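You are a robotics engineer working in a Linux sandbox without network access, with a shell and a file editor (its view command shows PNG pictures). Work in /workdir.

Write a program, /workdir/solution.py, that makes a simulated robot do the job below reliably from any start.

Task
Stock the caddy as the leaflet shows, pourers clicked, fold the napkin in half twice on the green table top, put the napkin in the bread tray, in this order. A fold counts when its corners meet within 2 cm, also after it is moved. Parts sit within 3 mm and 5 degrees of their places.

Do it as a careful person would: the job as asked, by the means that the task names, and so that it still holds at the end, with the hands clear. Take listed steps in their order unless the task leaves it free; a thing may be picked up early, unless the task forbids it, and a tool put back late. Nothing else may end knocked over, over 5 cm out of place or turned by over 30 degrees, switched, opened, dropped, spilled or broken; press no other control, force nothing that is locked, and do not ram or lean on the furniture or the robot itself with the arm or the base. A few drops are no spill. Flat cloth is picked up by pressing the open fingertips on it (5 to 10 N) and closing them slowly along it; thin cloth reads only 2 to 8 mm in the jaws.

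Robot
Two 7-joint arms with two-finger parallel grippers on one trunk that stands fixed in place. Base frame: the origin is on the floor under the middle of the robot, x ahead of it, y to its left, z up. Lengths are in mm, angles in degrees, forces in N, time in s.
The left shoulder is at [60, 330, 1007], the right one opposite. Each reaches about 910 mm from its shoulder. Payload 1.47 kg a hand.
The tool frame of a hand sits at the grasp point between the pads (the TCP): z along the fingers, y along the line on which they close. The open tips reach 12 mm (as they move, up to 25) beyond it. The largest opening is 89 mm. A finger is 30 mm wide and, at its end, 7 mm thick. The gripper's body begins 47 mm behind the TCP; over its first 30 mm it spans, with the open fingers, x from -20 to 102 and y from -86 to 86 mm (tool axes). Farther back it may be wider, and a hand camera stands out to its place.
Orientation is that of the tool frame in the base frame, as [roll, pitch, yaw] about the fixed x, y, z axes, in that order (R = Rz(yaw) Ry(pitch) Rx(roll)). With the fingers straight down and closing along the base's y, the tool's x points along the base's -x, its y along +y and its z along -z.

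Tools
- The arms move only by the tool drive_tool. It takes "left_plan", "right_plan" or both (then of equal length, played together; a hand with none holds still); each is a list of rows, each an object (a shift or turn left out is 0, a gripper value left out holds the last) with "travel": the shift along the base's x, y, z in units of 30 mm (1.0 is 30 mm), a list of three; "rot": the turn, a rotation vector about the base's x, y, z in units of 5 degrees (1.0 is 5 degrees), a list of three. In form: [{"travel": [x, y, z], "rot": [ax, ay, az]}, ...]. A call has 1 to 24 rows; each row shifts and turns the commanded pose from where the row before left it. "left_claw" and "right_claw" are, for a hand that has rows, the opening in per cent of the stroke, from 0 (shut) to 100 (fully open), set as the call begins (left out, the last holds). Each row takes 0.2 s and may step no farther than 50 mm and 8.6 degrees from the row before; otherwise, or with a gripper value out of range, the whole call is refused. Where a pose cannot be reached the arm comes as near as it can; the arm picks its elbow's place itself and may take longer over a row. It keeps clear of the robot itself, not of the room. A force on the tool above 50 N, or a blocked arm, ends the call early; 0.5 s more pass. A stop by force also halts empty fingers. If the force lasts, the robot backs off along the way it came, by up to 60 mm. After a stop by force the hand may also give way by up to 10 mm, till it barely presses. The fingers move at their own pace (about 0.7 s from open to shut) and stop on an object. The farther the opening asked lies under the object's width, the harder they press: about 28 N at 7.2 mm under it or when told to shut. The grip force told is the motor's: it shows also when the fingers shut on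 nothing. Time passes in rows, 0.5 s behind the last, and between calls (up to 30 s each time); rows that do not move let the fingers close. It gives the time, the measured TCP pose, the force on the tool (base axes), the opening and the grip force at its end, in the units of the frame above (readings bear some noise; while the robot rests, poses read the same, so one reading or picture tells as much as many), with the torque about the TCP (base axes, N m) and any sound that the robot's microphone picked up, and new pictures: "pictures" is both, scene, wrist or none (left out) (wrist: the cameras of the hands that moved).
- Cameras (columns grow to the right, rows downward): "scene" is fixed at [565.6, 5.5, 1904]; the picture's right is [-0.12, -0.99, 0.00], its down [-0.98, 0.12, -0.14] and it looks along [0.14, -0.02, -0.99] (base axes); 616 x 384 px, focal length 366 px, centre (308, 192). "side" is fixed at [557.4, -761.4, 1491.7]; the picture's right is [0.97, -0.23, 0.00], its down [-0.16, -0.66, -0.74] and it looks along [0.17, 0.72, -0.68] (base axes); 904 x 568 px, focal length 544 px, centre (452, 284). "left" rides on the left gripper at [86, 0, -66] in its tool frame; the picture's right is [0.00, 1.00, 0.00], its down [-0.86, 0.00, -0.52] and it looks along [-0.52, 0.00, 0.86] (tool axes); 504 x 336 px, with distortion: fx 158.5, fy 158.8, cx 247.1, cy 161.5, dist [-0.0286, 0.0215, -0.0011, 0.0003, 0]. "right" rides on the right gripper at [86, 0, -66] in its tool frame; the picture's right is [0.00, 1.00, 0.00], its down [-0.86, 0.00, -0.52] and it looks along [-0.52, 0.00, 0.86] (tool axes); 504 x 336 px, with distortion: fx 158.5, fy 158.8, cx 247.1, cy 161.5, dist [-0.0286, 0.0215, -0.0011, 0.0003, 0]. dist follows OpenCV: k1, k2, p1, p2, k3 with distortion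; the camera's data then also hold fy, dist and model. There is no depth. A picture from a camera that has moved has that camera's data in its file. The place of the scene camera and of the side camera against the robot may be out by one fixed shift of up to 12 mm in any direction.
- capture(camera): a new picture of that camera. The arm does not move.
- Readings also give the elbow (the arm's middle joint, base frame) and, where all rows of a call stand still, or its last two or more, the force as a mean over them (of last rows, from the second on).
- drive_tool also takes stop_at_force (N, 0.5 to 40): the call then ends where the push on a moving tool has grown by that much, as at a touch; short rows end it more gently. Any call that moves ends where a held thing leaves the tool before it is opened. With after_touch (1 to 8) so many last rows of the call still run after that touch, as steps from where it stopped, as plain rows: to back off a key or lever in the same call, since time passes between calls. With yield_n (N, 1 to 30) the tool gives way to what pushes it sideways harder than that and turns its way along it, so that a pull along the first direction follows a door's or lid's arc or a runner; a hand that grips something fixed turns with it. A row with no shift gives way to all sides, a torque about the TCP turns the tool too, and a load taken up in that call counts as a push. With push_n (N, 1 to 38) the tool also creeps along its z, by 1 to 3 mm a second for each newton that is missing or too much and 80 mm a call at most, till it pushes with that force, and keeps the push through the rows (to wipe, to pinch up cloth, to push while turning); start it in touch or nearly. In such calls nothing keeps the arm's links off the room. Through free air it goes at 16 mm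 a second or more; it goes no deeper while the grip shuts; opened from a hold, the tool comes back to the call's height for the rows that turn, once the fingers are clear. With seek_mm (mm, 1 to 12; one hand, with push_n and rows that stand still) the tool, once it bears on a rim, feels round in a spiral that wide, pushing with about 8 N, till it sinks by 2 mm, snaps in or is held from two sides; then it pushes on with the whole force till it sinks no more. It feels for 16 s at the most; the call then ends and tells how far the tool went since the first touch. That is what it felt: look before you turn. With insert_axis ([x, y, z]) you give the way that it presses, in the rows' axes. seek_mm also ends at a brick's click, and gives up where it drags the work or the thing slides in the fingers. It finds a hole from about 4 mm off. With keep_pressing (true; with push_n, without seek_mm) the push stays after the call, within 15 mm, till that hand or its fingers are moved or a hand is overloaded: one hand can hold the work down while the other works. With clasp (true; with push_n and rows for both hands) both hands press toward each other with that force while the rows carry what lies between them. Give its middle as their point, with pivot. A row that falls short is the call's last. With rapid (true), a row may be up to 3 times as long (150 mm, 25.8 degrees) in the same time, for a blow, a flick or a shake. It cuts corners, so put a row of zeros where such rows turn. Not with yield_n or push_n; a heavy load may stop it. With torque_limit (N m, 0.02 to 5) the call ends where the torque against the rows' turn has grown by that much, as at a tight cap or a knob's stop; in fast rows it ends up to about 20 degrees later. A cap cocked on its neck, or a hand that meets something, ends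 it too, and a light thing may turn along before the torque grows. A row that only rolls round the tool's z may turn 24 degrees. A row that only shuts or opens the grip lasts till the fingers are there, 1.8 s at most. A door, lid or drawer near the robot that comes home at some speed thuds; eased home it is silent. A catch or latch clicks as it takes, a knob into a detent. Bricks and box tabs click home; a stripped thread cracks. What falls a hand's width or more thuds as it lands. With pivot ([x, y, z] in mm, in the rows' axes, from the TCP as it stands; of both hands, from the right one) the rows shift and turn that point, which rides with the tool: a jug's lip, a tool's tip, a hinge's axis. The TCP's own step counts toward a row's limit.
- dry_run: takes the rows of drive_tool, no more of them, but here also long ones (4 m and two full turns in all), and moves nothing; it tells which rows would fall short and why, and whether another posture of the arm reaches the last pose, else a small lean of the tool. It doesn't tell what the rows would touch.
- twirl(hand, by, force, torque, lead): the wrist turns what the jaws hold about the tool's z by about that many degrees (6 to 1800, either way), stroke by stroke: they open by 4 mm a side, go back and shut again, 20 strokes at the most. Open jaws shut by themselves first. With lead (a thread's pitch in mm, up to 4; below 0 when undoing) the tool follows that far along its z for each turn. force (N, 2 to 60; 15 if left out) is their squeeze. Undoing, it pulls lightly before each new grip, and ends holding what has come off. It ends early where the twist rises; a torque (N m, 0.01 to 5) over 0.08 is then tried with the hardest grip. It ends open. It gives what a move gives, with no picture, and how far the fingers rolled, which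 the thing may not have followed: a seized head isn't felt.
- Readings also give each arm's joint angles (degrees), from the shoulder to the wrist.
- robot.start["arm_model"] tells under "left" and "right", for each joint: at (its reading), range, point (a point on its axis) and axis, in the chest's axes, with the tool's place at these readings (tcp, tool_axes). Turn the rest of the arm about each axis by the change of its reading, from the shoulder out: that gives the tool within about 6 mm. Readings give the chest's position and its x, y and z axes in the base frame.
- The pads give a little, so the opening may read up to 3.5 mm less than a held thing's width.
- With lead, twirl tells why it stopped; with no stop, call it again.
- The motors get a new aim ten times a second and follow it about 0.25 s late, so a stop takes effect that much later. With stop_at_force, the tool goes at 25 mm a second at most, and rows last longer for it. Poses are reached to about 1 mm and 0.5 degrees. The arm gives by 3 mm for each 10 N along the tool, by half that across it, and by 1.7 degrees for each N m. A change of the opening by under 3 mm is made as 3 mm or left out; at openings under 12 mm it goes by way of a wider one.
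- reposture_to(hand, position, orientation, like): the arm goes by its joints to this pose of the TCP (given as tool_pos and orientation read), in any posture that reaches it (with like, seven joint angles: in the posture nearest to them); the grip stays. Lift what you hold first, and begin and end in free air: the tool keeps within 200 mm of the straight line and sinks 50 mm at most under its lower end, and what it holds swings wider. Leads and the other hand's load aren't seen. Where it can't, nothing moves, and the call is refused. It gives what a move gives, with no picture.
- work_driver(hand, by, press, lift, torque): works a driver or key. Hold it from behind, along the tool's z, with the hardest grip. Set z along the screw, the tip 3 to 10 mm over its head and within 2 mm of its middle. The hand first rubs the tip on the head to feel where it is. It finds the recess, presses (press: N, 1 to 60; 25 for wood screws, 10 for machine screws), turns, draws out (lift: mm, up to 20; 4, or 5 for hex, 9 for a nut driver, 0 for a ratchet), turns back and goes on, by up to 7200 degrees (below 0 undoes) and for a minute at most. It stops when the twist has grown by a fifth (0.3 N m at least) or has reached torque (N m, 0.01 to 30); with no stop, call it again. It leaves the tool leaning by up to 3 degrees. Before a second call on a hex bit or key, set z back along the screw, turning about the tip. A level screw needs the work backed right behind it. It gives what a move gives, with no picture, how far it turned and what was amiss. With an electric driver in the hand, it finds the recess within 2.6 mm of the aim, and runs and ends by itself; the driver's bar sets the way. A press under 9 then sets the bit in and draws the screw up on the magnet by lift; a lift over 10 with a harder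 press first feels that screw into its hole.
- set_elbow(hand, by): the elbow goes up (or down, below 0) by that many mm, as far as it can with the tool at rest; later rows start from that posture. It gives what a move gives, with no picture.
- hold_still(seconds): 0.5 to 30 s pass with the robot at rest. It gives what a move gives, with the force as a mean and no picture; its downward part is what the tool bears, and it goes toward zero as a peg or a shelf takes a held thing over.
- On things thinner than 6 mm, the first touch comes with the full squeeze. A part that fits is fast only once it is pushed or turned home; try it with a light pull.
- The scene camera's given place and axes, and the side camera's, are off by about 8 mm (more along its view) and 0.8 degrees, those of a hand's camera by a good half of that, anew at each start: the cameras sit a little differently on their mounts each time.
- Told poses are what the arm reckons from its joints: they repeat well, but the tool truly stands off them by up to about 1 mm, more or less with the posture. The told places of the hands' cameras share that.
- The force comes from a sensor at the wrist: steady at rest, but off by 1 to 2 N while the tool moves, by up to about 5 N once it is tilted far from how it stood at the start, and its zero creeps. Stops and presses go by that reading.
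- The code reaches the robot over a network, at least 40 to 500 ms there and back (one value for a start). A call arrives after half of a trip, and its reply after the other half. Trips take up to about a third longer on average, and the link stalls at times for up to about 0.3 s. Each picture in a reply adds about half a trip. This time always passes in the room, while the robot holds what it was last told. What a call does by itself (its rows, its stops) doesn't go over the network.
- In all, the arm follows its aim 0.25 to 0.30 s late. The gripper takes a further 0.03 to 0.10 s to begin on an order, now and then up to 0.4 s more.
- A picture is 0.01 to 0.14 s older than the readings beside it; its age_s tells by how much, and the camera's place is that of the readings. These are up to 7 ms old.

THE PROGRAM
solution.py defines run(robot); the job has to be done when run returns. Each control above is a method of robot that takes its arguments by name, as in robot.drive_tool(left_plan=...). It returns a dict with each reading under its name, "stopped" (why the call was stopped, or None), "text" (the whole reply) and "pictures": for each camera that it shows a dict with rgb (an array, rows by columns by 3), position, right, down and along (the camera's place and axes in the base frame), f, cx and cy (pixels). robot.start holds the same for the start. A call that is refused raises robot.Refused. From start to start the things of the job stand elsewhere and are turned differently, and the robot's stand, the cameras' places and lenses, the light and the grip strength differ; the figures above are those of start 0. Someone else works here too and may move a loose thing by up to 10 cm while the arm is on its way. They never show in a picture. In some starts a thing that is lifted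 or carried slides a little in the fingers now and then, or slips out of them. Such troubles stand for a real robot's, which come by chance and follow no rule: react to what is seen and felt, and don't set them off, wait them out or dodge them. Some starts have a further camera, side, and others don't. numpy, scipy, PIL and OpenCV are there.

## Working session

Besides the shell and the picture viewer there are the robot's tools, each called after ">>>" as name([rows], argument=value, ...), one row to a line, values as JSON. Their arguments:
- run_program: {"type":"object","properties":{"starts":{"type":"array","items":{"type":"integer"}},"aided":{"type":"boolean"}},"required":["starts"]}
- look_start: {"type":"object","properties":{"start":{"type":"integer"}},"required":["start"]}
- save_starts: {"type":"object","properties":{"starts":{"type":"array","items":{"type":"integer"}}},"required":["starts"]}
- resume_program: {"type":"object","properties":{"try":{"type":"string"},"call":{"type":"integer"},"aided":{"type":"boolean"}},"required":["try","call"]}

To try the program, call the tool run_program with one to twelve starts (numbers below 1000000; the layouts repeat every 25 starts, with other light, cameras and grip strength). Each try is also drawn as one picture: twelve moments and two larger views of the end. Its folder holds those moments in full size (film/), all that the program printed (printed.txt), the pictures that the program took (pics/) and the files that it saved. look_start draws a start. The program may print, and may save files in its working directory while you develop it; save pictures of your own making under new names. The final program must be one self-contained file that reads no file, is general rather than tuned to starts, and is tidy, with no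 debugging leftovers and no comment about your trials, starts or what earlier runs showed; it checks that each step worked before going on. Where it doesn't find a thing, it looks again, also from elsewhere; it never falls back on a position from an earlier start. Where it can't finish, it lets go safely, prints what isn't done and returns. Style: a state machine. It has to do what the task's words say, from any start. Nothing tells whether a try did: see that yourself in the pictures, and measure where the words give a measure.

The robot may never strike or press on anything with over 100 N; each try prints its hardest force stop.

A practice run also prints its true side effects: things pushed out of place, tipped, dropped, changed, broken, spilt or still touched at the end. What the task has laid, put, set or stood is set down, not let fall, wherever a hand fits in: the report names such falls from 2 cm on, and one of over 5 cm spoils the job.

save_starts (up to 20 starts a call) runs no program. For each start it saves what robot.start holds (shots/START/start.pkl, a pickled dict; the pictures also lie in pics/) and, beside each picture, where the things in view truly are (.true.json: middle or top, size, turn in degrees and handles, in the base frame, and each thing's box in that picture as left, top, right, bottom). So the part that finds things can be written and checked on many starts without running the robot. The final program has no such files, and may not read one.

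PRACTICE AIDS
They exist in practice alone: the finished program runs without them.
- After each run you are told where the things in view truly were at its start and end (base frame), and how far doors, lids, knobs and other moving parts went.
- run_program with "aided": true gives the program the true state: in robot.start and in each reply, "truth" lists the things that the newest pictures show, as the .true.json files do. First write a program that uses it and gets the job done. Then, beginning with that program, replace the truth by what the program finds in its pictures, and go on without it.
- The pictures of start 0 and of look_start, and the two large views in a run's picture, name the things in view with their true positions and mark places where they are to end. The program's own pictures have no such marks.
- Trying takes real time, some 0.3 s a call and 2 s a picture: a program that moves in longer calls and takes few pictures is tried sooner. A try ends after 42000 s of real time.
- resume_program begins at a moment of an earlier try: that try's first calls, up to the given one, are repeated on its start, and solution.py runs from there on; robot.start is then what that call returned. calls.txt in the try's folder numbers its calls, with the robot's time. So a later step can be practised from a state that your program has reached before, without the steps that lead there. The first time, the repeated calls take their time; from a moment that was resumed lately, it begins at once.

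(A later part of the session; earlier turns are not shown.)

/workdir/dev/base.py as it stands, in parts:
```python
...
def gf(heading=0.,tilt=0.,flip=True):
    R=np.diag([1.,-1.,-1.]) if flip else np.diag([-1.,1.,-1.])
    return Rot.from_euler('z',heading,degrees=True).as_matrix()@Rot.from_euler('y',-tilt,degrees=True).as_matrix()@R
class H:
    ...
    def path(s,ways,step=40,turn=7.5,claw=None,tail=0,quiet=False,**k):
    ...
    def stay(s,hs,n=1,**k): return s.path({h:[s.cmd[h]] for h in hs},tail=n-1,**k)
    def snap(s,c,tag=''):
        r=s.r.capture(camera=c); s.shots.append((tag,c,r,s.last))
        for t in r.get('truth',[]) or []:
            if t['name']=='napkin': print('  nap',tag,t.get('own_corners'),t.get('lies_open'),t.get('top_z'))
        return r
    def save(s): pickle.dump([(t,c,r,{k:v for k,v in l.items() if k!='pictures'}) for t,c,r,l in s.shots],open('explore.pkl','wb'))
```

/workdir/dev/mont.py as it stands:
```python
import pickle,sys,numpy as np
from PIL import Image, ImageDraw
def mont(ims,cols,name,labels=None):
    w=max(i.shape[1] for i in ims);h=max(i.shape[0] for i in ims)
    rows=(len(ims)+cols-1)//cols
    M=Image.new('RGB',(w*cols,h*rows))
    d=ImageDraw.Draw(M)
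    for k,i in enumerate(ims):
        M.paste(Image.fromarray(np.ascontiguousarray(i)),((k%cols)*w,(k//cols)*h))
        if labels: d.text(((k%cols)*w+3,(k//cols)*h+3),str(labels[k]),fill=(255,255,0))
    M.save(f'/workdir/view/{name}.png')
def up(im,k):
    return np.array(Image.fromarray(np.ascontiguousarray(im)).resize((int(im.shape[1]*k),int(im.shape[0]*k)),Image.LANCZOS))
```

>>> run_program(starts=[18], aided=true)

```text
start 18: the program ran to its end; ended at 22 s after 33 calls; force stops 0; side effects: none; picture: runs/005_start18/film.png
truly, at the start (base frame, mm): oil bottle middle [679.0, -146.0, 790.0], turned -103.0 degrees; number stand middle [694.0, -293.0, 800.0], turned -74.0 degrees; vinegar bottle middle [738.0, -375.0, 790.0], turned -56.0 degrees; salt shaker middle [608.0, -149.0, 772.0], turned -88.0 degrees; toothpick pot middle [602.0, -289.0, 767.0], turned -90.0 degrees; pepper shaker middle [691.0, -212.0, 772.0], turned -112.0 degrees; toothpick cover middle [669.0, -375.0, 756.0], turned -104.0 degrees; table number middle [675.0, -444.0, 769.0], turned -87.0 degrees; pourer middle [533.0, -68.0, 760.0], turned -66.0 degrees; pourer middle [539.0, -129.0, 760.0], turned -91.0 degrees; napkin middle [735.0, 99.0, 740.0], its own corners [[561.0, 279.0, 741.0], [559.0, -65.0, 741.0], [900.0, -73.0, 741.0], [903.0, 270.0, 741.0]], 100% lying open; green table top top [925.0, 100.0, 740.0], turned -90.0 degrees; bread tray top [742.0, 435.0, 746.0], turned -90.0 degrees; bread tray middle [742.0, 435.0, 757.0], turned -90.0 degrees
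truly, at the end (base frame, mm): oil bottle middle [679.0, -146.0, 790.0], turned -103.0 degrees; number stand middle [694.0, -293.0, 800.0], turned -74.0 degrees; vinegar bottle middle [738.0, -375.0, 790.0], turned -56.0 degrees; salt shaker middle [608.0, -149.0, 772.0], turned -88.0 degrees; toothpick pot middle [602.0, -289.0, 767.0], turned -90.0 degrees; pepper shaker middle [691.0, -212.0, 772.0], turned -112.0 degrees; toothpick cover middle [669.0, -375.0, 756.0], turned -104.0 degrees; table number middle [675.0, -444.0, 769.0], turned -87.0 degrees; pourer middle [533.0, -68.0, 760.0], turned -66.0 degrees; pourer middle [539.0, -129.0, 760.0], turned -91.0 degrees; napkin middle [735.0, 99.0, 740.0], its own corners [[561.0, 279.0, 741.0], [559.0, -65.0, 741.0], [900.0, -73.0, 741.0], [903.0, 270.0, 741.0]], 100% lying open; green table top top [925.0, 100.0, 740.0], turned -90.0 degrees; bread tray top [742.0, 435.0, 746.0], turned -90.0 degrees; bread tray middle [742.0, 435.0, 757.0], turned -90.0 degrees
1.0], [559.0, -65.0, 741.0], [900.0, -73.0, 741.0], [903.0, 270.0, 741.0]] 1.0 742.0
  nap pinch [[561.0, 279.0, 741.0], [559.0, -65.0, 741.0], [900.0, -73.0, 741.0], [903.0, 270.0, 741.0]] 1.0 742.0
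l t 13.6 p [483.3 244.3 951.2] err [-76.7 -11.7 151.2] 116.5 F [0.0, -0.2, -0.1] gap 0.0 22.8
r t 13.6 p [ 408.3 -302.7  970.6] err [-151.7 -257.7  170.6] 118.3 F [0.0, 0.1, -0.2] gap 0.0 22.4
  nap lift [[561.0, 279.0, 741.0], [559.0, -65.0, 741.0], [900.0, -73.0, 741.0], [903.0, 270.0, 741.0]] 1.0 742.0
  nap lift [[561.0, 279.0, 741.0], [559.0, -65.0, 741.0], [900.0, -73.0, 741.0], [903.0, 270.0, 741.0]] 1.0 742.0
l t 14.6 p [478.4 244.9 942.4] err [ 68.4 -11.1 142.4] 116.6 F [-0.3, 0.1, 0.0] gap 0.0 22.5
r t 14.6 p [ 407.4 -301.1  970.1] err [  -2.6 -256.1  170.1] 118.3 F [0.0, 0.3, 0.0] gap 0.0 22.8
  nap drag [[561.0, 279.0, 741.0], [559.0, -65.0, 741.0], [900.0, -73.0, 741.0], [903.0, 270.0, 741.0]] 1.0 742.0
l t 16.6 p [478.9 245.  938.3] err [-121.1  -11.    68.3] 118.17 F [-0.1, -0.2, 0.1] gap 0.0 22.5
r t 16.6 p [ 410.  -300.5  972.1] err [-190.  -255.5  102.1] 120.04 F [-0.1, -0.2, 0.2] gap 0.0 22.4
  nap mid [[561.0, 279.0, 741.0], [559.0, -65.0, 741.0], [900.0, -73.0, 741.0], [903.0, 270.0, 741.0]] 1.0 742.0
  nap mid [[561.0, 279.0, 741.0], [559.0, -65.0, 741.0], [900.0, -73.0, 741.0], [903.0, 270.0, 741.0]] 1.0 742.0
l t 18.5 p [481.  244.8 936.1] err [-254.   -11.2  161.1] 122.35 F [-0.1, 0.0, -0.1] gap 0.0 22.5
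r t 18.5 p [ 411.6 -299.5  971.9] err [-323.4 -254.5  196.9] 123.88 F [0.2, -0.3, 0.1] gap 0.0 22.8
  nap end [[561.0, 279.0, 741.0], [559.0, -65.0, 741.0], [900.0, -73.0, 741.0], [903.0, 270.0, 741.0]] 1.0 742.0
  nap end [[561.0, 279.0, 741.0], [559.0, -65.0, 741.0], [900.0, -73.0, 741.0], [903.0, 270.0, 741.0]] 1.0 742.0
l t 20.4 p [481.  244.8 936.2] err [0.  0.  0.1] 122.26 F [-0.1, 0.0, 0.0] gap 35.9 0.0
r t 20.4 p [ 412.4 -299.9  972. ] err [ 0.8 -0.4  0.1] 123.92 F [0.0, -0.2, 0.1] gap 35.9 0.1
l t 22.0 p [483.5 245.  934.3] err [-251.5  -11.    64.3] 119.47 F [0.0, -0.1, -0.3] gap 35.9 0.1
r t 22.0 p [ 414.9 -298.2  971.7] err [-320.1 -253.2  101.7] 121.73 F [-0.2, 0.0, 0.2] gap 35.9 0.2
  nap after [[561.0, 279.0, 741.0], [559.0, -65.0, 741.0], [900.0, -73.0, 741.0], [903.0, 270.0, 741.0]] 1.0 742.0
  nap after [[561.0, 279.0, 741.0], [559.0, -65.0, 741.0], [900.0, -73.0, 741.0], [903.0, 270.0, 741.0]] 1.0 742.0
  nap after [[561.0, 279.0, 741.0], [559.0, -65.0, 741.0], [900.0, -73.0, 741.0], [903.0, 270.0, 741.0]] 1.0 742.0
```

```bash
cd /workdir; ls runs
```

```text
003_start0
004_start0
005_start18
```

```bash
cd /workdir; head -32 runs/005_start18/printed.txt | cut -c1-200; python3 -c "
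import pickle
for s in range(25):
    d=pickle.load(open(f'shots/{s}/start.pkl','rb')); print(s,d['left_joint angles'],d['right_joint angles'],d['left_orientation'],d['right_orientation'])
"
```

```text
l t 5.0 p [483.9 243.6 959.4] err [-88.1 -12.4 159.4] 116.1 F [-0.2, -0.1, 0.0] gap 35.9 0.0
r t 5.0 p [ 410.2 -300.1  978.2] err [-161.8 -255.1  178.2] 117.8 F [0.0, -0.2, 0.4] gap 35.9 0.0
t: 5.0
left_tool_pos: [483.9, 243.6, 959.4]
left_orientation: [-179.9, -0.2, 116.1]
left_ft_force: [-0.2, -0.1, 0.0]
left_moment: [0.02, -0.03, 0.01]
left_finger_gap: 35.9
left_finger_force: 0.0
left_joint angles: [139.2, -109.4, -43.6, 116.9, -88.8, 139.5, -175.5]
left_elbow: [303.0, 491.0, 945.1]
left hand out of reach, approached as far as the arm can: row 1 (row 1: joint 7 at its end (1 is at the shoulder); short by 27.0 mm and 2.0 degrees)
right_tool_pos: [410.2, -300.1, 978.2]
right_orientation: [-179.9, -0.4, 117.8]
right_ft_force: [0.0, -0.2, 0.4]
right_moment: [0.03, 0.0, 0.0]
right_finger_gap: 35.9
right_finger_force: 0.0
right_joint angles: [-126.0, -115.5, 32.9, 127.1, 76.6, 150.2, 175.4]
right_elbow: [250.0, -117.1, 920.8]
right hand out of reach, approached as far as the arm can: row 1 (row 1: joint 2, 7 at its end (1 is at the shoulder); short by 33.0 mm and 2.0 degrees)
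left joints allow a turn about the tool's z of: [0.0, -350.0]
right joints allow a turn about the tool's z of: [0.0, -360.0]
chest position: [-0.1, 0.1, 1006.9]
chest axes: [[1.0, 0.0, 0.0], [0.0, 1.0, 0.0], [0.0, 0.0, 1.0]]
l t 6.2 p [483.9 243.6 959.5] err [0.  0.  0.1] 116.1 F [-0.2, -0.2, 0.0] gap 35.9 0.0
r t 6.2 p [ 410.2 -300.   978.2] err [0.  0.1 0. ] 117.8 F [0.2, -0.2, 0.3] gap 35.9 0.1
  nap above [[561.0, 279.0, 741.0], [559.0, -65.0, 741.0], [900.0, -73.0, 741.0], [903.0, 270.0, 741.0]] 1.0 742.0
  nap above [[561.0, 279.0, 741.0], [559.0, -65.0, 741.0], [900.0, -73.0, 741.0], [903.0, 270.0, 741.0]] 1.0 742.0
l t 7.3 p [484.2 243.9 957.9] err [-87.8 -12.1 189.9] 116.1 F [-0.2, -0.1, -0.1] gap 35.9 0.0
r t 7.3 p [ 410.5 -298.9  978.1] err [-161.5 -253.9  210.1] 118.3 F [0.0, -0.1, 0.0] gap 35.9 0.1
l t 8.3 p [483.4 243.9 952.2] err [-0.8  0.  -5.7] 116.6 F [0.1, -0.3, 0.4] gap 35.9 0.1
0 [40.2, -12.2, -13.1, 112.5, -2.8, 79.3, -152.1] [78.1, -35.9, -43.9, 119.6, -24.0, 88.1, -139.1] [180.0, 0.0, -180.0] [180.0, 0.0, 180.0]
1 [39.1, -13.0, -13.9, 126.0, -3.4, 66.8, -153.1] [76.2, -39.7, -42.2, 120.8, -25.4, 90.7, -139.1] [179.9, -0.1, 179.9] [-180.0, 0.0, 180.0]
2 [39.7, -11.4, -13.2, 122.4, -2.7, 68.9, -152.2] [-72.1, 26.8, 98.9, 112.7, -27.7, 73.7, -143.7] [-180.0, -0.1, -179.9] [180.0, 0.1, 180.0]
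3 [41.2, -7.5, -11.7, 112.5, -1.8, 75.0, -150.3] [-19.3, -16.6, -26.0, 124.3, -7.6, 71.0, 138.1] [179.8, 0.0, 179.6] [180.0, -0.1, -180.0]
4 [40.1, -13.0, -13.7, 117.5, -3.2, 75.4, -152.4] [82.0, -28.5, -46.7, 114.4, -20.3, 86.2, -139.7] [179.9, -0.3, -179.9] [179.9, 0.1, -179.9]
5 [41.2, -7.9, -11.9, 110.3, -1.7, 77.5, -150.2] [-20.6, -16.4, -25.6, 124.9, -7.5, 70.3, 137.3] [-180.0, 0.0, 180.0] [179.9, -0.1, 180.0]
6 [40.5, -6.7, -11.6, 120.3, -1.5, 66.3, -150.4] [74.8, -42.6, -40.8, 121.6, -26.4, 92.8, -139.0] [-180.0, 0.0, -180.0] [-180.0, 0.2, 179.9]
7 [40.2, -9.6, -12.5, 119.2, -2.2, 70.2, -151.3] [76.1, -40.3, -41.7, 120.2, -25.6, 91.7, -139.0] [180.0, -0.1, 180.0] [-180.0, 0.2, 180.0]
8 [125.5, -36.2, -93.8, 102.6, -37.1, 77.6, -140.0] [114.2, -38.6, -89.1, 101.6, -39.2, 81.4, -147.8] [180.0, 0.1, -179.9] [-180.0, 0.1, 179.9]
9 [27.6, -5.2, 2.3, 112.0, 0.2, 73.2, -150.1] [80.2, -38.9, -58.0, 127.3, -32.9, 78.0, -143.5] [180.0, 0.0, -180.0] [179.9, 0.1, -179.9]
10 [41.1, -7.6, -11.7, 113.7, -1.5, 73.7, -150.1] [-11.0, -18.5, -32.4, 118.0, -10.0, 77.9, 140.2] [-179.9, 0.0, 179.9] [-180.0, 0.0, 180.0]
11 [27.0, -5.4, 2.5, 116.6, 0.3, 68.8, -150.6] [-56.4, -15.5, 7.1, 115.7, 2.1, 79.6, 130.2] [-180.0, 0.0, -180.0] [179.9, 0.1, 179.9]
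12 [43.8, -17.0, -6.8, 118.0, -2.0, 78.8, -142.4] [-56.5, -15.2, 7.1, 112.7, 1.8, 82.4, 130.2] [180.0, 0.0, 179.9] [-179.9, 0.0, -180.0]
13 [40.0, -8.9, -12.4, 122.3, -2.1, 66.4, -151.4] [-12.5, -18.4, -31.9, 117.9, -9.8, 78.2, 138.9] [180.0, 0.0, 180.0] [179.9, 0.0, 180.0]
14 [40.5, -7.1, -11.7, 119.8, -1.6, 67.1, -150.5] [98.7, -42.6, -68.1, 116.8, -39.2, 83.9, -137.7] [180.0, 0.0, 180.0] [180.0, 0.0, 180.0]
15 [39.8, -13.1, -13.6, 120.4, -3.2, 72.3, -152.6] [-57.2, -15.2, 7.1, 122.6, 2.0, 72.5, 129.0] [-180.0, 0.0, 180.0] [180.0, 0.0, -180.0]
16 [27.5, -5.3, 2.5, 109.4, 0.2, 75.9, -150.1] [-28.7, -15.5, -17.2, 124.2, -4.8, 70.8, 136.3] [180.0, 0.0, -180.0] [-180.0, -0.1, 180.0]
17 [27.5, -5.2, 2.5, 110.8, 0.2, 74.4, -150.1] [-28.3, -14.3, -18.1, 129.0, -5.1, 64.8, 136.2] [180.0, 0.0, 180.0] [-179.9, -0.2, -179.8]
18 [100.4, -21.7, -75.4, 117.0, -22.3, 70.3, -145.9] [-57.1, -15.3, 7.1, 121.1, 1.9, 74.2, 129.2] [-180.0, 0.0, 180.0] [180.0, 0.0, -180.0]
19 [39.7, -13.3, -13.7, 120.2, -3.4, 72.9, -153.0] [76.0, -30.1, -60.5, 126.1, -27.3, 71.9, -151.7] [179.8, -0.1, 179.6] [-180.0, 0.0, 180.0]
20 [42.1, -14.6, -4.4, 115.7, -1.1, 78.8, -141.9] [73.4, -45.6, -39.9, 123.0, -27.3, 94.4, -139.0] [-179.9, 0.0, 180.0] [179.9, 0.1, 179.7]
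21 [39.7, -14.6, -13.9, 116.7, -3.6, 77.5, -153.0] [-68.9, 25.5, 91.4, 110.0, -26.9, 72.5, -148.7] [180.0, 0.0, -180.0] [-180.0, 0.1, -180.0]
22 [38.6, -18.2, -15.3, 125.5, -5.0, 72.1, -154.4] [78.0, -37.4, -43.2, 118.5, -24.5, 90.3, -138.9] [180.0, 0.0, -180.0] [179.8, 0.1, 179.9]
23 [28.8, -3.5, 2.5, 108.2, 0.2, 75.4, -148.8] [80.2, -34.4, -44.8, 116.8, -23.4, 89.3, -138.7] [-180.0, 0.0, 180.0] [180.0, -0.1, -180.0]
24 [39.4, -15.5, -14.1, 117.0, -3.8, 78.1, -153.4] [-10.3, -18.8, -33.5, 119.4, -10.5, 76.6, 140.1] [180.0, 0.0, -180.0] [-180.0, 0.0, 180.0]
```

```bash
cd /workdir; cat > dev/kin.py <<'E'
import numpy as np
from scipy.spatial.transform import Rotation as Rot
class Kin:
    def __init__(s,start,h):
        m=start['arm_model'][h]; s.at=np.array(m['at']); s.rng=np.array(m['range']); s.pt=np.array(m['point']); s.ax=np.array(m['axis'])
        s.ax/=np.linalg.norm(s.ax,axis=1)[:,None]
        s.tcp=np.array(m['tcp']); s.R=np.array(m['tool_axes']).T; s.o=np.array(start['chest position'])
    def fk(s,q):
        R=np.eye(3);t=np.zeros(3);P=[];A=[]
        for i in range(7):
            P.append(R@s.pt[i]+t);A.append(R@s.ax[i])
            Ri=Rot.from_rotvec(s.ax[i]*np.radians(q[i]-s.at[i])).as_matrix()
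            t=t+R@(s.pt[i]-Ri@s.pt[i]);R=R@Ri
        return R@s.tcp+t+s.o,R@s.R,np.array(P)+s.o,np.array(A)
    def ik(s,p,R,q0,it=60):
        q=np.array(q0,float)
        for _ in range(it):
            p1,R1,P,A=s.fk(q)
            e=np.r_[p-p1,200*Rot.from_matrix(R@R1.T).as_rotvec()]
            if np.linalg.norm(e)<.05: break
            J=np.vstack([np.cross(A,p1-P).T,200*A.T]); J[:,2]=0
            dq=np.degrees(J.T@np.linalg.solve(J@J.T+100*np.eye(6),e))
            q=np.clip(q+dq/max(1,abs(dq).max()/15),s.rng[:,0],s.rng[:,1])
        return q,np.linalg.norm(e)
E
cat > dev/t.py <<'E'
import sys; sys.path.insert(0,'dev')
from base import *; from kin import *
d=pickle.load(open('shots/18/start.pkl','rb'))
np.set_printoptions(suppress=True,precision=1,linewidth=150)
for h,p in (('right',[550,-300,950]),('left',[550,300,950])):
    k=Kin(d,h)
    for t in (0,30):
        q,e=k.ik(np.array(p,float),gf(0,t),[0,0,0,100,0,70,0]); print(h,t,q,e)
k=Kin(d,'right')
p,R,P,A=k.fk([0,0,0,100,0,70,0]); print(P,p)
for name,p in dict(stand=[840,-225,850],standup=[840,-225,900],num=[840,-225,950],oil=[840,-165,810],oilup=[840,-165,900],pour=[840,-165,860],salt=[780,-165,790],pot=[780,-225,775],nap=[750,-60,760],nap2=[800,-60,760]).items():
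    print(name,[(t,round(k.ik(np.array(p,float),gf(0,t),[0,30,0,90,0,50,0])[0][3]) if k.ik(np.array(p,float),gf(0,t),[0,30,0,90,0,50,0])[1]<.5 else None) for t in (0,10,15,20,25,30,35,45)])
E
python3 dev/t.py
```

```text
right 0 [  3.5   4.9   0.  113.9  -0.   61.1   3.5] 0.005907042996385622
right 30 [  3.5 -10.2   0.  143.5  -6.   16.8   8.8] 0.004313210746286069
left 0 [  3.5   5.    0.  113.9  -0.   61.1   3.5] 0.005877945843241594
left 30 [  3.5 -10.2   0.  143.5  -6.   16.9   8.8] 0.004309514492249425
[[  59.9 -329.9 1006.9]
 [  59.9 -329.9 1006.9]
 [  59.9 -329.9 1299.9]
 [ 112.4 -329.9 1299.8]
 [ 463.1 -329.9 1316.8]
 [ 463.1 -329.9 1316.8]
 [ 554.9 -329.9 1234.5]] [ 580.9 -329.9 1086.9]
stand [(0, None), (10, None), (15, None), (20, 48), (25, 60), (30, 68), (35, 74), (45, 80)]
standup [(0, None), (10, None), (15, None), (20, 42), (25, 57), (30, 66), (35, 73), (45, 82)]
num [(0, None), (10, None), (15, None), (20, 23), (25, 51), (30, 62), (35, 71), (45, 82)]
oil [(0, None), (10, None), (15, None), (20, 38), (25, 53), (30, 62), (35, 68), (45, 73)]
oilup [(0, None), (10, None), (15, None), (20, None), (25, 49), (30, 60), (35, 68), (45, 77)]
pour [(0, None), (10, None), (15, None), (20, 34), (25, 52), (30, 62), (35, 69), (45, 76)]
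salt [(0, None), (10, 56), (15, 66), (20, 74), (25, 80), (30, 85), (35, 88), (45, 85)]
pot [(0, None), (10, 63), (15, 72), (20, 79), (25, 85), (30, 89), (35, 91), (45, 84)]
nap [(0, None), (10, 53), (15, 64), (20, 71), (25, 77), (30, 81), (35, 83), (45, 82)]
nap2 [(0, None), (10, None), (15, None), (20, 44), (25, 55), (30, 62), (35, 67), (45, 69)]
```

```bash
cd /workdir; cat >> dev/base.py <<'E'
    def repost(s,h,p,R,like):
        o=Rot.from_matrix(R).as_euler('xyz',degrees=True)
        s.last=s.r.reposture_to(hand=h,position=[float(v) for v in p],orientation=[float(v) for v in o],like=like)
        print('repost',h,s.last['t'],s.last[h+'_tool_pos'],s.last[h+'_joint angles'],s.last['stopped'])
        s.cmd[h]=(np.array(p,float),R)
    def home(s):
        for h,y in (('left',330),('right',-330)):
            s.repost(h,[480,y,1080],gf(0,0),[0,-5,0,105,0,75,0])
E
cat > dev/e1.py <<'E'
def run(robot):
    h=H(robot); B=('left','right')
    h.home()
    h.path({'left':[([572,256,900],gf(0,0)),([572,256,800],gf(0,0))],
            'right':[([572,-45,900],gf(0,0)),([572,-45,800],gf(0,0))]},claw=40)
    h.path({'left':[([572,256,768],None)],'right':[([572,-45,768],None)]})
    r=h.stay(B,6,push_n=7)
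    h.snap('left','press')
    for c in (30,20,10,0): h.stay(B,2,push_n=7,claw=c)
    h.snap('left','pinch');h.snap('right','pinch')
    h.path({'left':[([560,256,800],None)],'right':[([560,-45,800],None)]},step=15)
    h.snap('left','lift');h.snap('side','lift')
    h.path({'left':[([410,256,800],None)],'right':[([410,-45,800],None)]},step=20)
    h.snap('scene','drag')
    h.path({'left':[([500,256,850],gf(0,10)),([600,256,870],gf(0,25))],'right':[([500,-45,850],gf(0,10)),([600,-45,870],gf(0,25))]},step=15)
    h.snap('left','mid');h.snap('side','mid')
    h.path({'left':[([690,256,820],gf(0,40)),([735,256,775],gf(0,45))],'right':[([690,-45,820],gf(0,40)),([735,-45,775],gf(0,45))]},step=15)
    h.snap('left','end');h.snap('side','end')
    h.stay(B,3,claw=40)
    h.path({'left':[([735,256,870],gf(0,30))],'right':[([735,-45,870],gf(0,30))]},step=15)
    h.snap('left','after');h.snap('right','after');h.snap('side','after')
    h.save()
E
cat dev/base.py dev/e1.py > solution.py
```

```text
(no output)
```

>>> run_program(starts=[0], aided=true)

```text
start 0: the program ran to its end; ended at 40 s after 28 calls; force stops 0; side effects: none; picture: runs/006_start0/film.png
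truly, at the start (base frame, mm): oil bottle middle [706.0, -123.0, 790.0], turned -102.0 degrees; number stand middle [679.0, -226.0, 800.0], turned -114.0 degrees; vinegar bottle middle [758.0, -397.0, 790.0], turned -83.0 degrees; salt shaker middle [623.0, -99.0, 772.0], turned -64.0 degrees; toothpick pot middle [645.0, -377.0, 767.0], turned -102.0 degrees; pepper shaker middle [618.0, -257.0, 772.0], turned -88.0 degrees; toothpick cover middle [543.0, -253.0, 756.0], turned -99.0 degrees; table number middle [658.0, -436.0, 769.0], turned -109.0 degrees; pourer middle [626.0, -168.0, 760.0], turned -90.0 degrees; pourer middle [554.0, -150.0, 760.0], turned -65.0 degrees; napkin middle [735.0, 99.0, 740.0], its own corners [[561.0, 279.0, 741.0], [559.0, -65.0, 741.0], [900.0, -73.0, 741.0], [903.0, 270.0, 741.0]], 100% lying open; green table top top [925.0, 100.0, 740.0], turned -90.0 degrees; bread tray top [760.0, 420.0, 746.0], turned -80.0 degrees
truly, at the end (base frame, mm): oil bottle middle [704.0, -138.0, 790.0], turned -101.0 degrees; number stand middle [679.0, -226.0, 800.0], turned -114.0 degrees; vinegar bottle middle [758.0, -397.0, 790.0], turned -83.0 degrees; salt shaker middle [623.0, -99.0, 772.0], turned -64.0 degrees; toothpick pot middle [645.0, -377.0, 767.0], turned -102.0 degrees; pepper shaker middle [618.0, -257.0, 772.0], turned -88.0 degrees; toothpick cover middle [543.0, -253.0, 756.0], turned -99.0 degrees; table number middle [658.0, -436.0, 769.0], turned -109.0 degrees; pourer middle [626.0, -168.0, 760.0], turned -90.0 degrees; pourer middle [554.0, -150.0, 760.0], turned -65.0 degrees; napkin middle [673.0, 41.0, 746.0], its own corners [[524.0, 121.0, 741.0], [730.0, -60.0, 743.0], [741.0, -117.0, 741.0], [770.0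, 196.0, 741.0]], 49% lying open; green table top top [925.0, 100.0, 740.0], turned -90.0 degrees; bread tray top [760.0, 420.0, 746.0], turned -80.0 degrees; bread tray middle [760.0, 420.0, 757.0], turned -80.0 degrees; cruet caddy middle [810.0, -225.0, 751.0], turned -90.0 degrees; leaflet middle [1173.0, -78.0, 873.0], turned -76.0 degrees
 0.59 F [0.1, 1.6, 6.7] gap 2.0 21.8
  nap pinch [[564.0, 262.0, 740.0], [562.0, -42.0, 740.0], [882.0, -79.0, 741.0], [889.0, 265.0, 741.0]] 0.98 754.0
  nap pinch [[564.0, 262.0, 740.0], [562.0, -42.0, 740.0], [882.0, -79.0, 741.0], [889.0, 265.0, 741.0]] 0.98 754.0
l t 24.8 p [557.5 256.9 795.3] err [-2.5  0.9 -4.7] 0.22 F [0.5, -0.2, -0.2] gap 0.0 10.6
r t 24.8 p [558.5 -48.4 794.8] err [-1.5 -3.4 -5.2] 0.32 F [0.2, 0.0, 0.1] gap 2.0 21.3
  nap lift [[541.0, 254.0, 741.0], [548.0, -49.0, 766.0], [872.0, -88.0, 741.0], [876.0, 256.0, 741.0]] 1.0 775.0
  nap lift [[541.0, 254.0, 741.0], [548.0, -49.0, 766.0], [872.0, -88.0, 741.0], [877.0, 256.0, 741.0]] 1.0 775.0
l t 28.0 p [407.3 257.4 795.4] err [-2.7  1.4 -4.6] 0.22 F [0.6, -0.1, -0.1] gap 0.0 11.0
r t 28.0 p [408.3 -47.8 794.2] err [-1.7 -2.8 -5.8] 0.22 F [0.1, 0.0, -0.4] gap 2.0 21.3
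  nap drag [[473.0, 235.0, 682.0], [398.0, -49.0, 765.0], [719.0, -105.0, 741.0], [768.0, 196.0, 741.0]] 0.86 775.0
l t 31.4 p [597.9 256.9 865.8] err [-2.1  0.9 -4.2] 0.24 F [-0.7, -1.0, -0.9] gap 0.0 11.1
r t 31.4 p [599.5 -47.7 864.9] err [-0.5 -2.7 -5.1] 0.14 F [0.0, 0.4, -0.2] gap 2.0 21.9
  nap mid [[470.0, 164.0, 695.0], [602.0, -49.0, 834.0], [720.0, -106.0, 741.0], [766.0, 197.0, 741.0]] 0.62 859.0
  nap mid [[469.0, 164.0, 696.0], [602.0, -49.0, 833.0], [720.0, -106.0, 741.0], [766.0, 197.0, 741.0]] 0.62 858.0
l t 35.4 p [733.1 256.9 770.2] err [-1.9  0.9 -4.8] 0.13 F [-1.9, -1.5, -2.1] gap 0.0 11.3
r t 35.4 p [734.  -47.9 769.7] err [-1.  -2.9 -5.3] 0.08 F [0.6, 0.6, 1.7] gap 2.0 22.1
  nap end [[522.0, 123.0, 741.0], [747.0, -49.0, 742.0], [741.0, -113.0, 741.0], [767.0, 201.0, 741.0]] 0.48 782.0
  nap end [[522.0, 123.0, 741.0], [747.0, -49.0, 742.0], [741.0, -113.0, 741.0], [767.0, 201.0, 741.0]] 0.48 782.0
l t 37.3 p [733.1 256.8 770.3] err [-1.9  0.8 -4.7] 0.13 F [-1.8, -1.6, -1.9] gap 36.0 0.1
r t 37.3 p [733.6 -48.8 769.3] err [-1.4 -3.8 -5.7] 0.14 F [1.1, -0.2, 2.0] gap 36.0 0.0
l t 40.1 p [732.8 257.  865.8] err [-2.2  1.  -4.2] 0.26 F [-1.2, -1.3, -1.4] gap 36.0 0.0
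r t 40.1 p [734.8 -48.8 865.7] err [-0.2 -3.8 -4.3] 0.28 F [0.4, -0.2, 0.0] gap 36.0 0.0
  nap after [[524.0, 121.0, 741.0], [730.0, -60.0, 743.0], [741.0, -117.0, 741.0], [770.0, 196.0, 741.0]] 0.49 781.0
  nap after [[524.0, 121.0, 741.0], [730.0, -60.0, 743.0], [741.0, -117.0, 741.0], [770.0, 196.0, 741.0]] 0.49 781.0
  nap after [[524.0, 121.0, 741.0], [730.0, -60.0, 743.0], [741.0, -117.0, 741.0], [770.0, 196.0, 741.0]] 0.49 781.0
```

```bash
cd /workdir; cat > dev/show.py <<'E'
import sys,glob; sys.path.insert(0,'/workdir/dev')
from mont import *
import cv2
run=sorted(glob.glob('/workdir/runs/*'))[-1] if len(sys.argv)<2 or sys.argv[1]=='-' else glob.glob(f'/workdir/runs/{sys.argv[1]}*')[0]
S=pickle.load(open(run+'/explore.pkl','rb'))
if len(sys.argv)>2: S=eval('S['+sys.argv[2]+']')
ims=[]
for t,c,r,l in S:
    p=r['pictures'][c]; im=p['rgb']
    if c in('side','scene'):
        d=np.array([690,100,760])-p['position']; z=d@p['along']; u=p['cx']+p['f']*(d@p['right'])/z; v=p['cy']+p['f']*(d@p['down'])/z
        k=504/(p['f']*720/z)
        im=cv2.warpAffine(im,np.array([[k,0,252-k*u],[0,k,168-k*v]]),(504,336),flags=cv2.INTER_CUBIC)
    ims.append(im)
mont(ims,3,'a',[f'{t} {c}' for t,c,r,l in S])
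E
python3 dev/show.py; cat runs/006*/printed.txt | cut -c1-170
```

```text
repost left 3.8 [480.4, 330.2, 1080.0] [3.9, -11.5, -3.6, 110.7, -0.6, 80.7, 0.5] None
repost right 7.3 [479.8, -330.2, 1079.7] [0.1, -11.4, -0.1, 110.6, 0.0, 80.9, 0.0] None
l t 11.0 p [571.6 256.5 800. ] err [-0.4  0.5  0. ] 0.14 F [0.2, -0.2, 0.1] gap 35.6 0.0
r t 11.0 p [571.8 -44.3 800.8] err [-0.2  0.7  0.8] 0.22 F [-0.2, -0.4, -0.1] gap 36.0 0.0
l t 12.0 p [571.8 256.6 767.5] err [-0.2  0.6 -0.5] 0.14 F [-0.2, -0.3, 0.2] gap 35.6 0.1
r t 12.0 p [572.3 -44.6 768.3] err [0.3 0.4 0.3] 0.2 F [0.2, -0.3, -0.1] gap 36.0 0.0
l t 13.8 p [572.9 256.7 765.6] err [ 0.9  0.7 -2.4] 0.22 F [0.1, -0.2, 6.3] gap 36.0 0.8
r t 13.8 p [573.1 -43.6 765.6] err [ 1.1  1.4 -2.4] 0.14 F [-1.4, -0.9, 7.5] gap 36.0 0.1
  nap press [[562.0, 279.0, 740.0], [560.0, -64.0, 740.0], [900.0, -73.0, 741.0], [903.0, 270.0, 741.0]] 1.0 743.0
l t 15.1 p [573.6 255.6 766. ] err [ 0.7 -1.1  0.4] 0.32 F [-0.3, -0.4, 7.7] gap 26.5 2.1
r t 15.1 p [573.8 -43.  766.3] err [0.7 0.6 0.7] 0.51 F [0.2, -0.2, 7.2] gap 26.8 1.2
l t 16.2 p [573.7 255.  766.5] err [ 0.1 -0.6  0.5] 0.3 F [1.2, -1.3, 6.8] gap 17.3 1.8
r t 16.2 p [573.7 -42.3 766.4] err [-0.1  0.7  0.1] 0.25 F [-0.9, -0.1, 8.2] gap 17.3 1.2
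l t 17.5 p [573.8 255.4 766.3] err [ 0.1  0.4 -0.2] 0.55 F [-0.2, -0.7, 7.4] gap 7.2 2.6
r t 17.5 p [573.4 -41.3 766.1] err [-0.3  1.  -0.3] 0.9 F [0.6, 2.7, 5.9] gap 7.2 1.8
l t 23.3 p [573.9 255.2 765.6] err [ 0.1 -0.2 -0.7] 0.47 F [-0.2, -1.1, 8.0] gap 0.0 11.2
r t 23.3 p [573.2 -41.8 765.8] err [-0.2 -0.5 -0.3] 0.59 F [0.1, 1.6, 6.7] gap 2.0 21.8
  nap pinch [[564.0, 262.0, 740.0], [562.0, -42.0, 740.0], [882.0, -79.0, 741.0], [889.0, 265.0, 741.0]] 0.98 754.0
  nap pinch [[564.0, 262.0, 740.0], [562.0, -42.0, 740.0], [882.0, -79.0, 741.0], [889.0, 265.0, 741.0]] 0.98 754.0
l t 24.8 p [557.5 256.9 795.3] err [-2.5  0.9 -4.7] 0.22 F [0.5, -0.2, -0.2] gap 0.0 10.6
r t 24.8 p [558.5 -48.4 794.8] err [-1.5 -3.4 -5.2] 0.32 F [0.2, 0.0, 0.1] gap 2.0 21.3
  nap lift [[541.0, 254.0, 741.0], [548.0, -49.0, 766.0], [872.0, -88.0, 741.0], [876.0, 256.0, 741.0]] 1.0 775.0
  nap lift [[541.0, 254.0, 741.0], [548.0, -49.0, 766.0], [872.0, -88.0, 741.0], [877.0, 256.0, 741.0]] 1.0 775.0
l t 28.0 p [407.3 257.4 795.4] err [-2.7  1.4 -4.6] 0.22 F [0.6, -0.1, -0.1] gap 0.0 11.0
r t 28.0 p [408.3 -47.8 794.2] err [-1.7 -2.8 -5.8] 0.22 F [0.1, 0.0, -0.4] gap 2.0 21.3
  nap drag [[473.0, 235.0, 682.0], [398.0, -49.0, 765.0], [719.0, -105.0, 741.0], [768.0, 196.0, 741.0]] 0.86 775.0
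l t 31.4 p [597.9 256.9 865.8] err [-2.1  0.9 -4.2] 0.24 F [-0.7, -1.0, -0.9] gap 0.0 11.1
r t 31.4 p [599.5 -47.7 864.9] err [-0.5 -2.7 -5.1] 0.14 F [0.0, 0.4, -0.2] gap 2.0 21.9
  nap mid [[470.0, 164.0, 695.0], [602.0, -49.0, 834.0], [720.0, -106.0, 741.0], [766.0, 197.0, 741.0]] 0.62 859.0
  nap mid [[469.0, 164.0, 696.0], [602.0, -49.0, 833.0], [720.0, -106.0, 741.0], [766.0, 197.0, 741.0]] 0.62 858.0
l t 35.4 p [733.1 256.9 770.2] err [-1.9  0.9 -4.8] 0.13 F [-1.9, -1.5, -2.1] gap 0.0 11.3
r t 35.4 p [734.  -47.9 769.7] err [-1.  -2.9 -5.3] 0.08 F [0.6, 0.6, 1.7] gap 2.0 22.1
  nap end [[522.0, 123.0, 741.0], [747.0, -49.0, 742.0], [741.0, -113.0, 741.0], [767.0, 201.0, 741.0]] 0.48 782.0
  nap end [[522.0, 123.0, 741.0], [747.0, -49.0, 742.0], [741.0, -113.0, 741.0], [767.0, 201.0, 741.0]] 0.48 782.0
l t 37.3 p [733.1 256.8 770.3] err [-1.9  0.8 -4.7] 0.13 F [-1.8, -1.6, -1.9] gap 36.0 0.1
r t 37.3 p [733.6 -48.8 769.3] err [-1.4 -3.8 -5.7] 0.14 F [1.1, -0.2, 2.0] gap 36.0 0.0
l t 40.1 p [732.8 257.  865.8] err [-2.2  1.  -4.2] 0.26 F [-1.2, -1.3, -1.4] gap 36.0 0.0
r t 40.1 p [734.8 -48.8 865.7] err [-0.2 -3.8 -4.3] 0.28 F [0.4, -0.2, 0.0] gap 36.0 0.0
  nap after [[524.0, 121.0, 741.0], [730.0, -60.0, 743.0], [741.0, -117.0, 741.0], [770.0, 196.0, 741.0]] 0.49 781.0
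  nap after [[524.0, 121.0, 741.0], [730.0, -60.0, 743.0], [741.0, -117.0, 741.0], [770.0, 196.0, 741.0]] 0.49 781.0
  nap after [[524.0, 121.0, 741.0], [730.0, -60.0, 743.0], [741.0, -117.0, 741.0], [770.0, 196.0, 741.0]] 0.49 781.0
```

View /workdir/view/a.png

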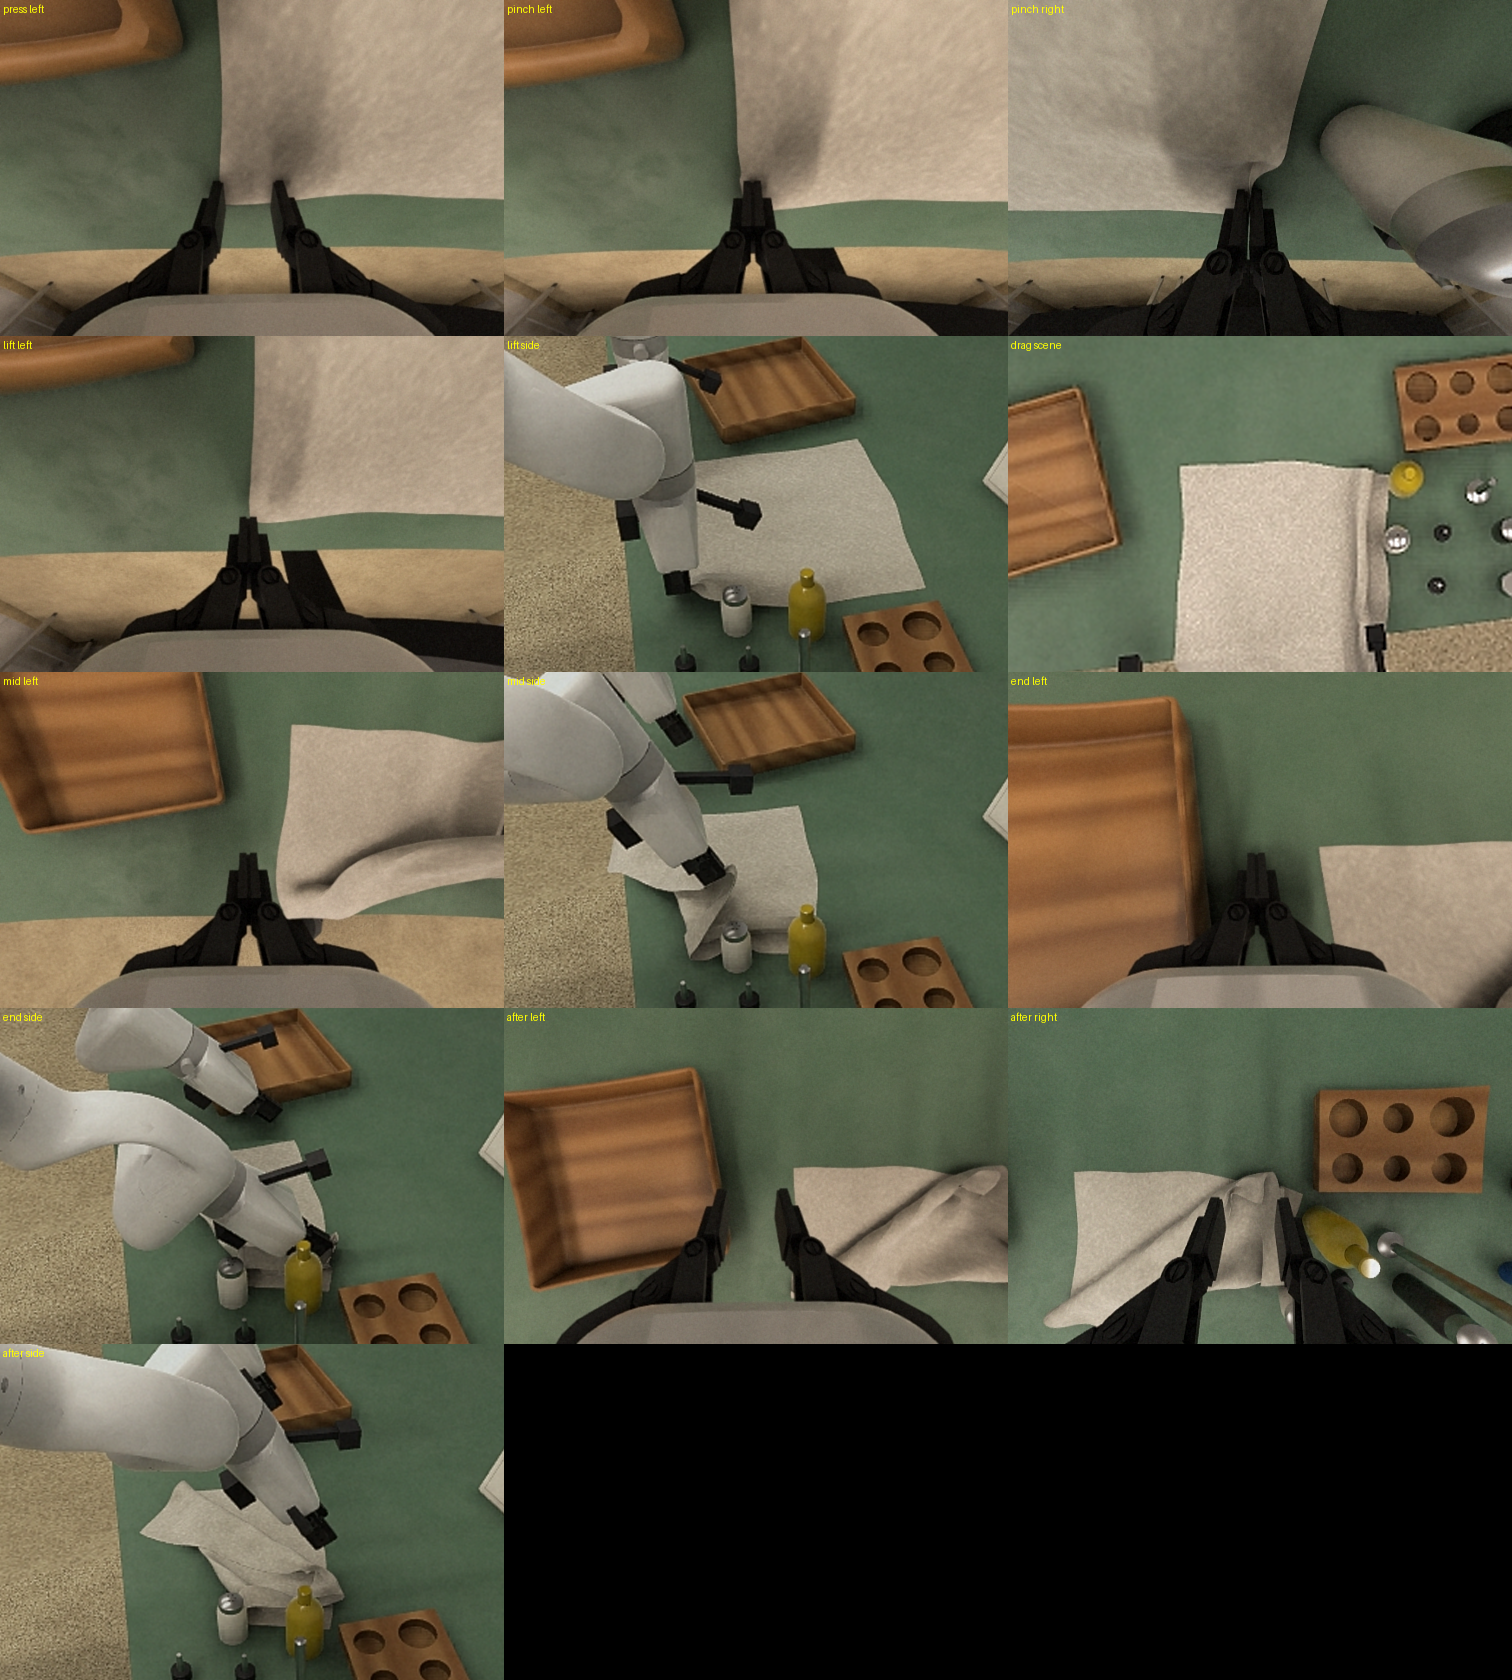

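```bash
cd /workdir; ls -la --time-style=full-iso runs/006*/ runs/006*/pics | head -30; cat runs/006*/calls.txt | tr '\n' ';'; python3 -c "
import sys; sys.path.insert(0,'dev')
from mont import *
S=pickle.load(open('runs/006_start0/explore.pkl','rb'))
print(S[2][3]['text'])
mont([up(r['pictures'][c]['rgb'][110:260,170:330],4) for t,c,r,l in S[:3]],3,'b')
"
```

```text
runs/006_start0/:
total 12164
drwxr-xr-x 4 agent agent     4096 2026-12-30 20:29:23.427950839 +0000 .
drwxr-xr-x 6 agent agent     4096 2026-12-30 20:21:41.531931357 +0000 ..
-rw-r--r-- 1 agent agent      542 1970-01-01 00:00:00.000000000 +0000 calls.txt
-rw-r--r-- 1 agent agent 11004554 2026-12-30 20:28:31.695948657 +0000 explore.pkl
drwxr-xr-x 2 agent agent     4096 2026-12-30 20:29:23.415950839 +0000 film
-rw-r--r-- 1 agent agent  1416637 1970-01-01 00:00:00.000000000 +0000 film.png
drwxr-xr-x 2 agent agent     4096 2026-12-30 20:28:31.672501246 +0000 pics
-rw-r--r-- 1 agent agent     3995 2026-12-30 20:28:31.687948657 +0000 printed.txt
-rw-r--r-- 1 agent agent     4486 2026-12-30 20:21:41.541185088 +0000 solution.py

runs/006_start0/pics:
total 7200
drwxr-xr-x 2 agent agent   4096 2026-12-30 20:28:31.672501246 +0000 .
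drwxr-xr-x 4 agent agent   4096 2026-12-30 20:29:23.427950839 +0000 ..
-rw-r--r-- 1 agent agent    274 1970-01-01 00:00:00.000000000 +0000 000_left.json
-rw-r--r-- 1 agent agent 263138 1970-01-01 00:00:00.000000000 +0000 000_left.png
-rw-r--r-- 1 agent agent    275 1970-01-01 00:00:00.000000000 +0000 000_right.json
-rw-r--r-- 1 agent agent 285952 1970-01-01 00:00:00.000000000 +0000 000_right.png
-rw-r--r-- 1 agent agent    190 1970-01-01 00:00:00.000000000 +0000 000_scene.json
-rw-r--r-- 1 agent agent 407748 1970-01-01 00:00:00.000000000 +0000 000_scene.png
-rw-r--r-- 1 agent agent    197 1970-01-01 00:00:00.000000000 +0000 000_side.json
-rw-r--r-- 1 agent agent 800378 1970-01-01 00:00:00.000000000 +0000 000_side.png
-rw-r--r-- 1 agent agent    274 1970-01-01 00:00:00.000000000 +0000 008_left.json
-rw-r--r-- 1 agent agent 235494 1970-01-01 00:00:00.000000000 +0000 008_left.png
-rw-r--r-- 1 agent agent    275 1970-01-01 00:00:00.000000000 +0000 014_left.json
-rw-r--r-- 1 agent agent 235427 1970-01-01 00:00:00.000000000 +0000 014_left.png
-rw-r--r-- 1 agent agent    275 1970-01-01 00:00:00.000000000 +0000 015_right.json
-rw-r--r-- 1 agent agent 254392 1970-01-01 00:00:00.000000000 +0000 015_right.png
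1 3.8 s reposture_to;2 7.3 s reposture_to;3 11.0 s drive_tool;4 12.0 s drive_tool;5 13.8 s drive_tool;6 13.8 s capture;7 15.1 s drive_tool;8 16.2 s drive_tool;9 17.5 s drive_tool;10 23.3 s drive_tool;11 23.3 s capture;12 23.4 s capture;13 24.8 s drive_tool;14 24.8 s capture;15 24.9 s capture;16 28.0 s drive_tool;17 28.0 s capture;18 31.4 s drive_tool;19 31.5 s capture;20 31.6 s capture;21 35.4 s drive_tool;22 35.5 s capture;23 35.5 s capture;24 37.3 s drive_tool;25 40.1 s drive_tool;26 40.2 s capture;27 40.2 s capture;28 40.3 s capture;t: 23.3
left_tool_pos: [573.9, 255.2, 765.6]
left_orientation: [179.8, -0.3, -0.3]
left_ft_force: [-0.2, -1.1, 8.0]
left_mean force: [-0.09, -1.07, 7.24]
left_moment: [-0.01, 0.09, -0.01]
left_finger_gap: 0.0
left_finger_force: 11.2
left_joint angles: [4.9, 26.9, 3.4, 117.4, -2.4, 35.5, 9.6]
left_elbow: [239.1, 312.1, 1244.0]
right_tool_pos: [573.2, -41.8, 765.8]
right_orientation: [-179.5, -0.3, -0.1]
right_ft_force: [0.1, 1.6, 6.7]
right_mean force: [-0.34, 1.42, 7.08]
right_moment: [0.06, 0.08, 0.0]
right_finger_gap: 2.0
right_finger_force: 21.8
right_joint angles: [19.7, 37.9, 11.0, 99.3, -9.4, 43.1, 35.3]
right_elbow: [264.0, -246.1, 1207.0]
left joints allow a turn about the tool's z of: [220.0, -210.0]
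right joints allow a turn about the tool's z of: [180.0, -240.0]
chest position: [-0.3, 0.1, 1006.9]
chest axes: [[1.0, 0.0, 0.0003], [0.0, 1.0, 0.0], [-0.0003, 0.0, 1.0]]
```

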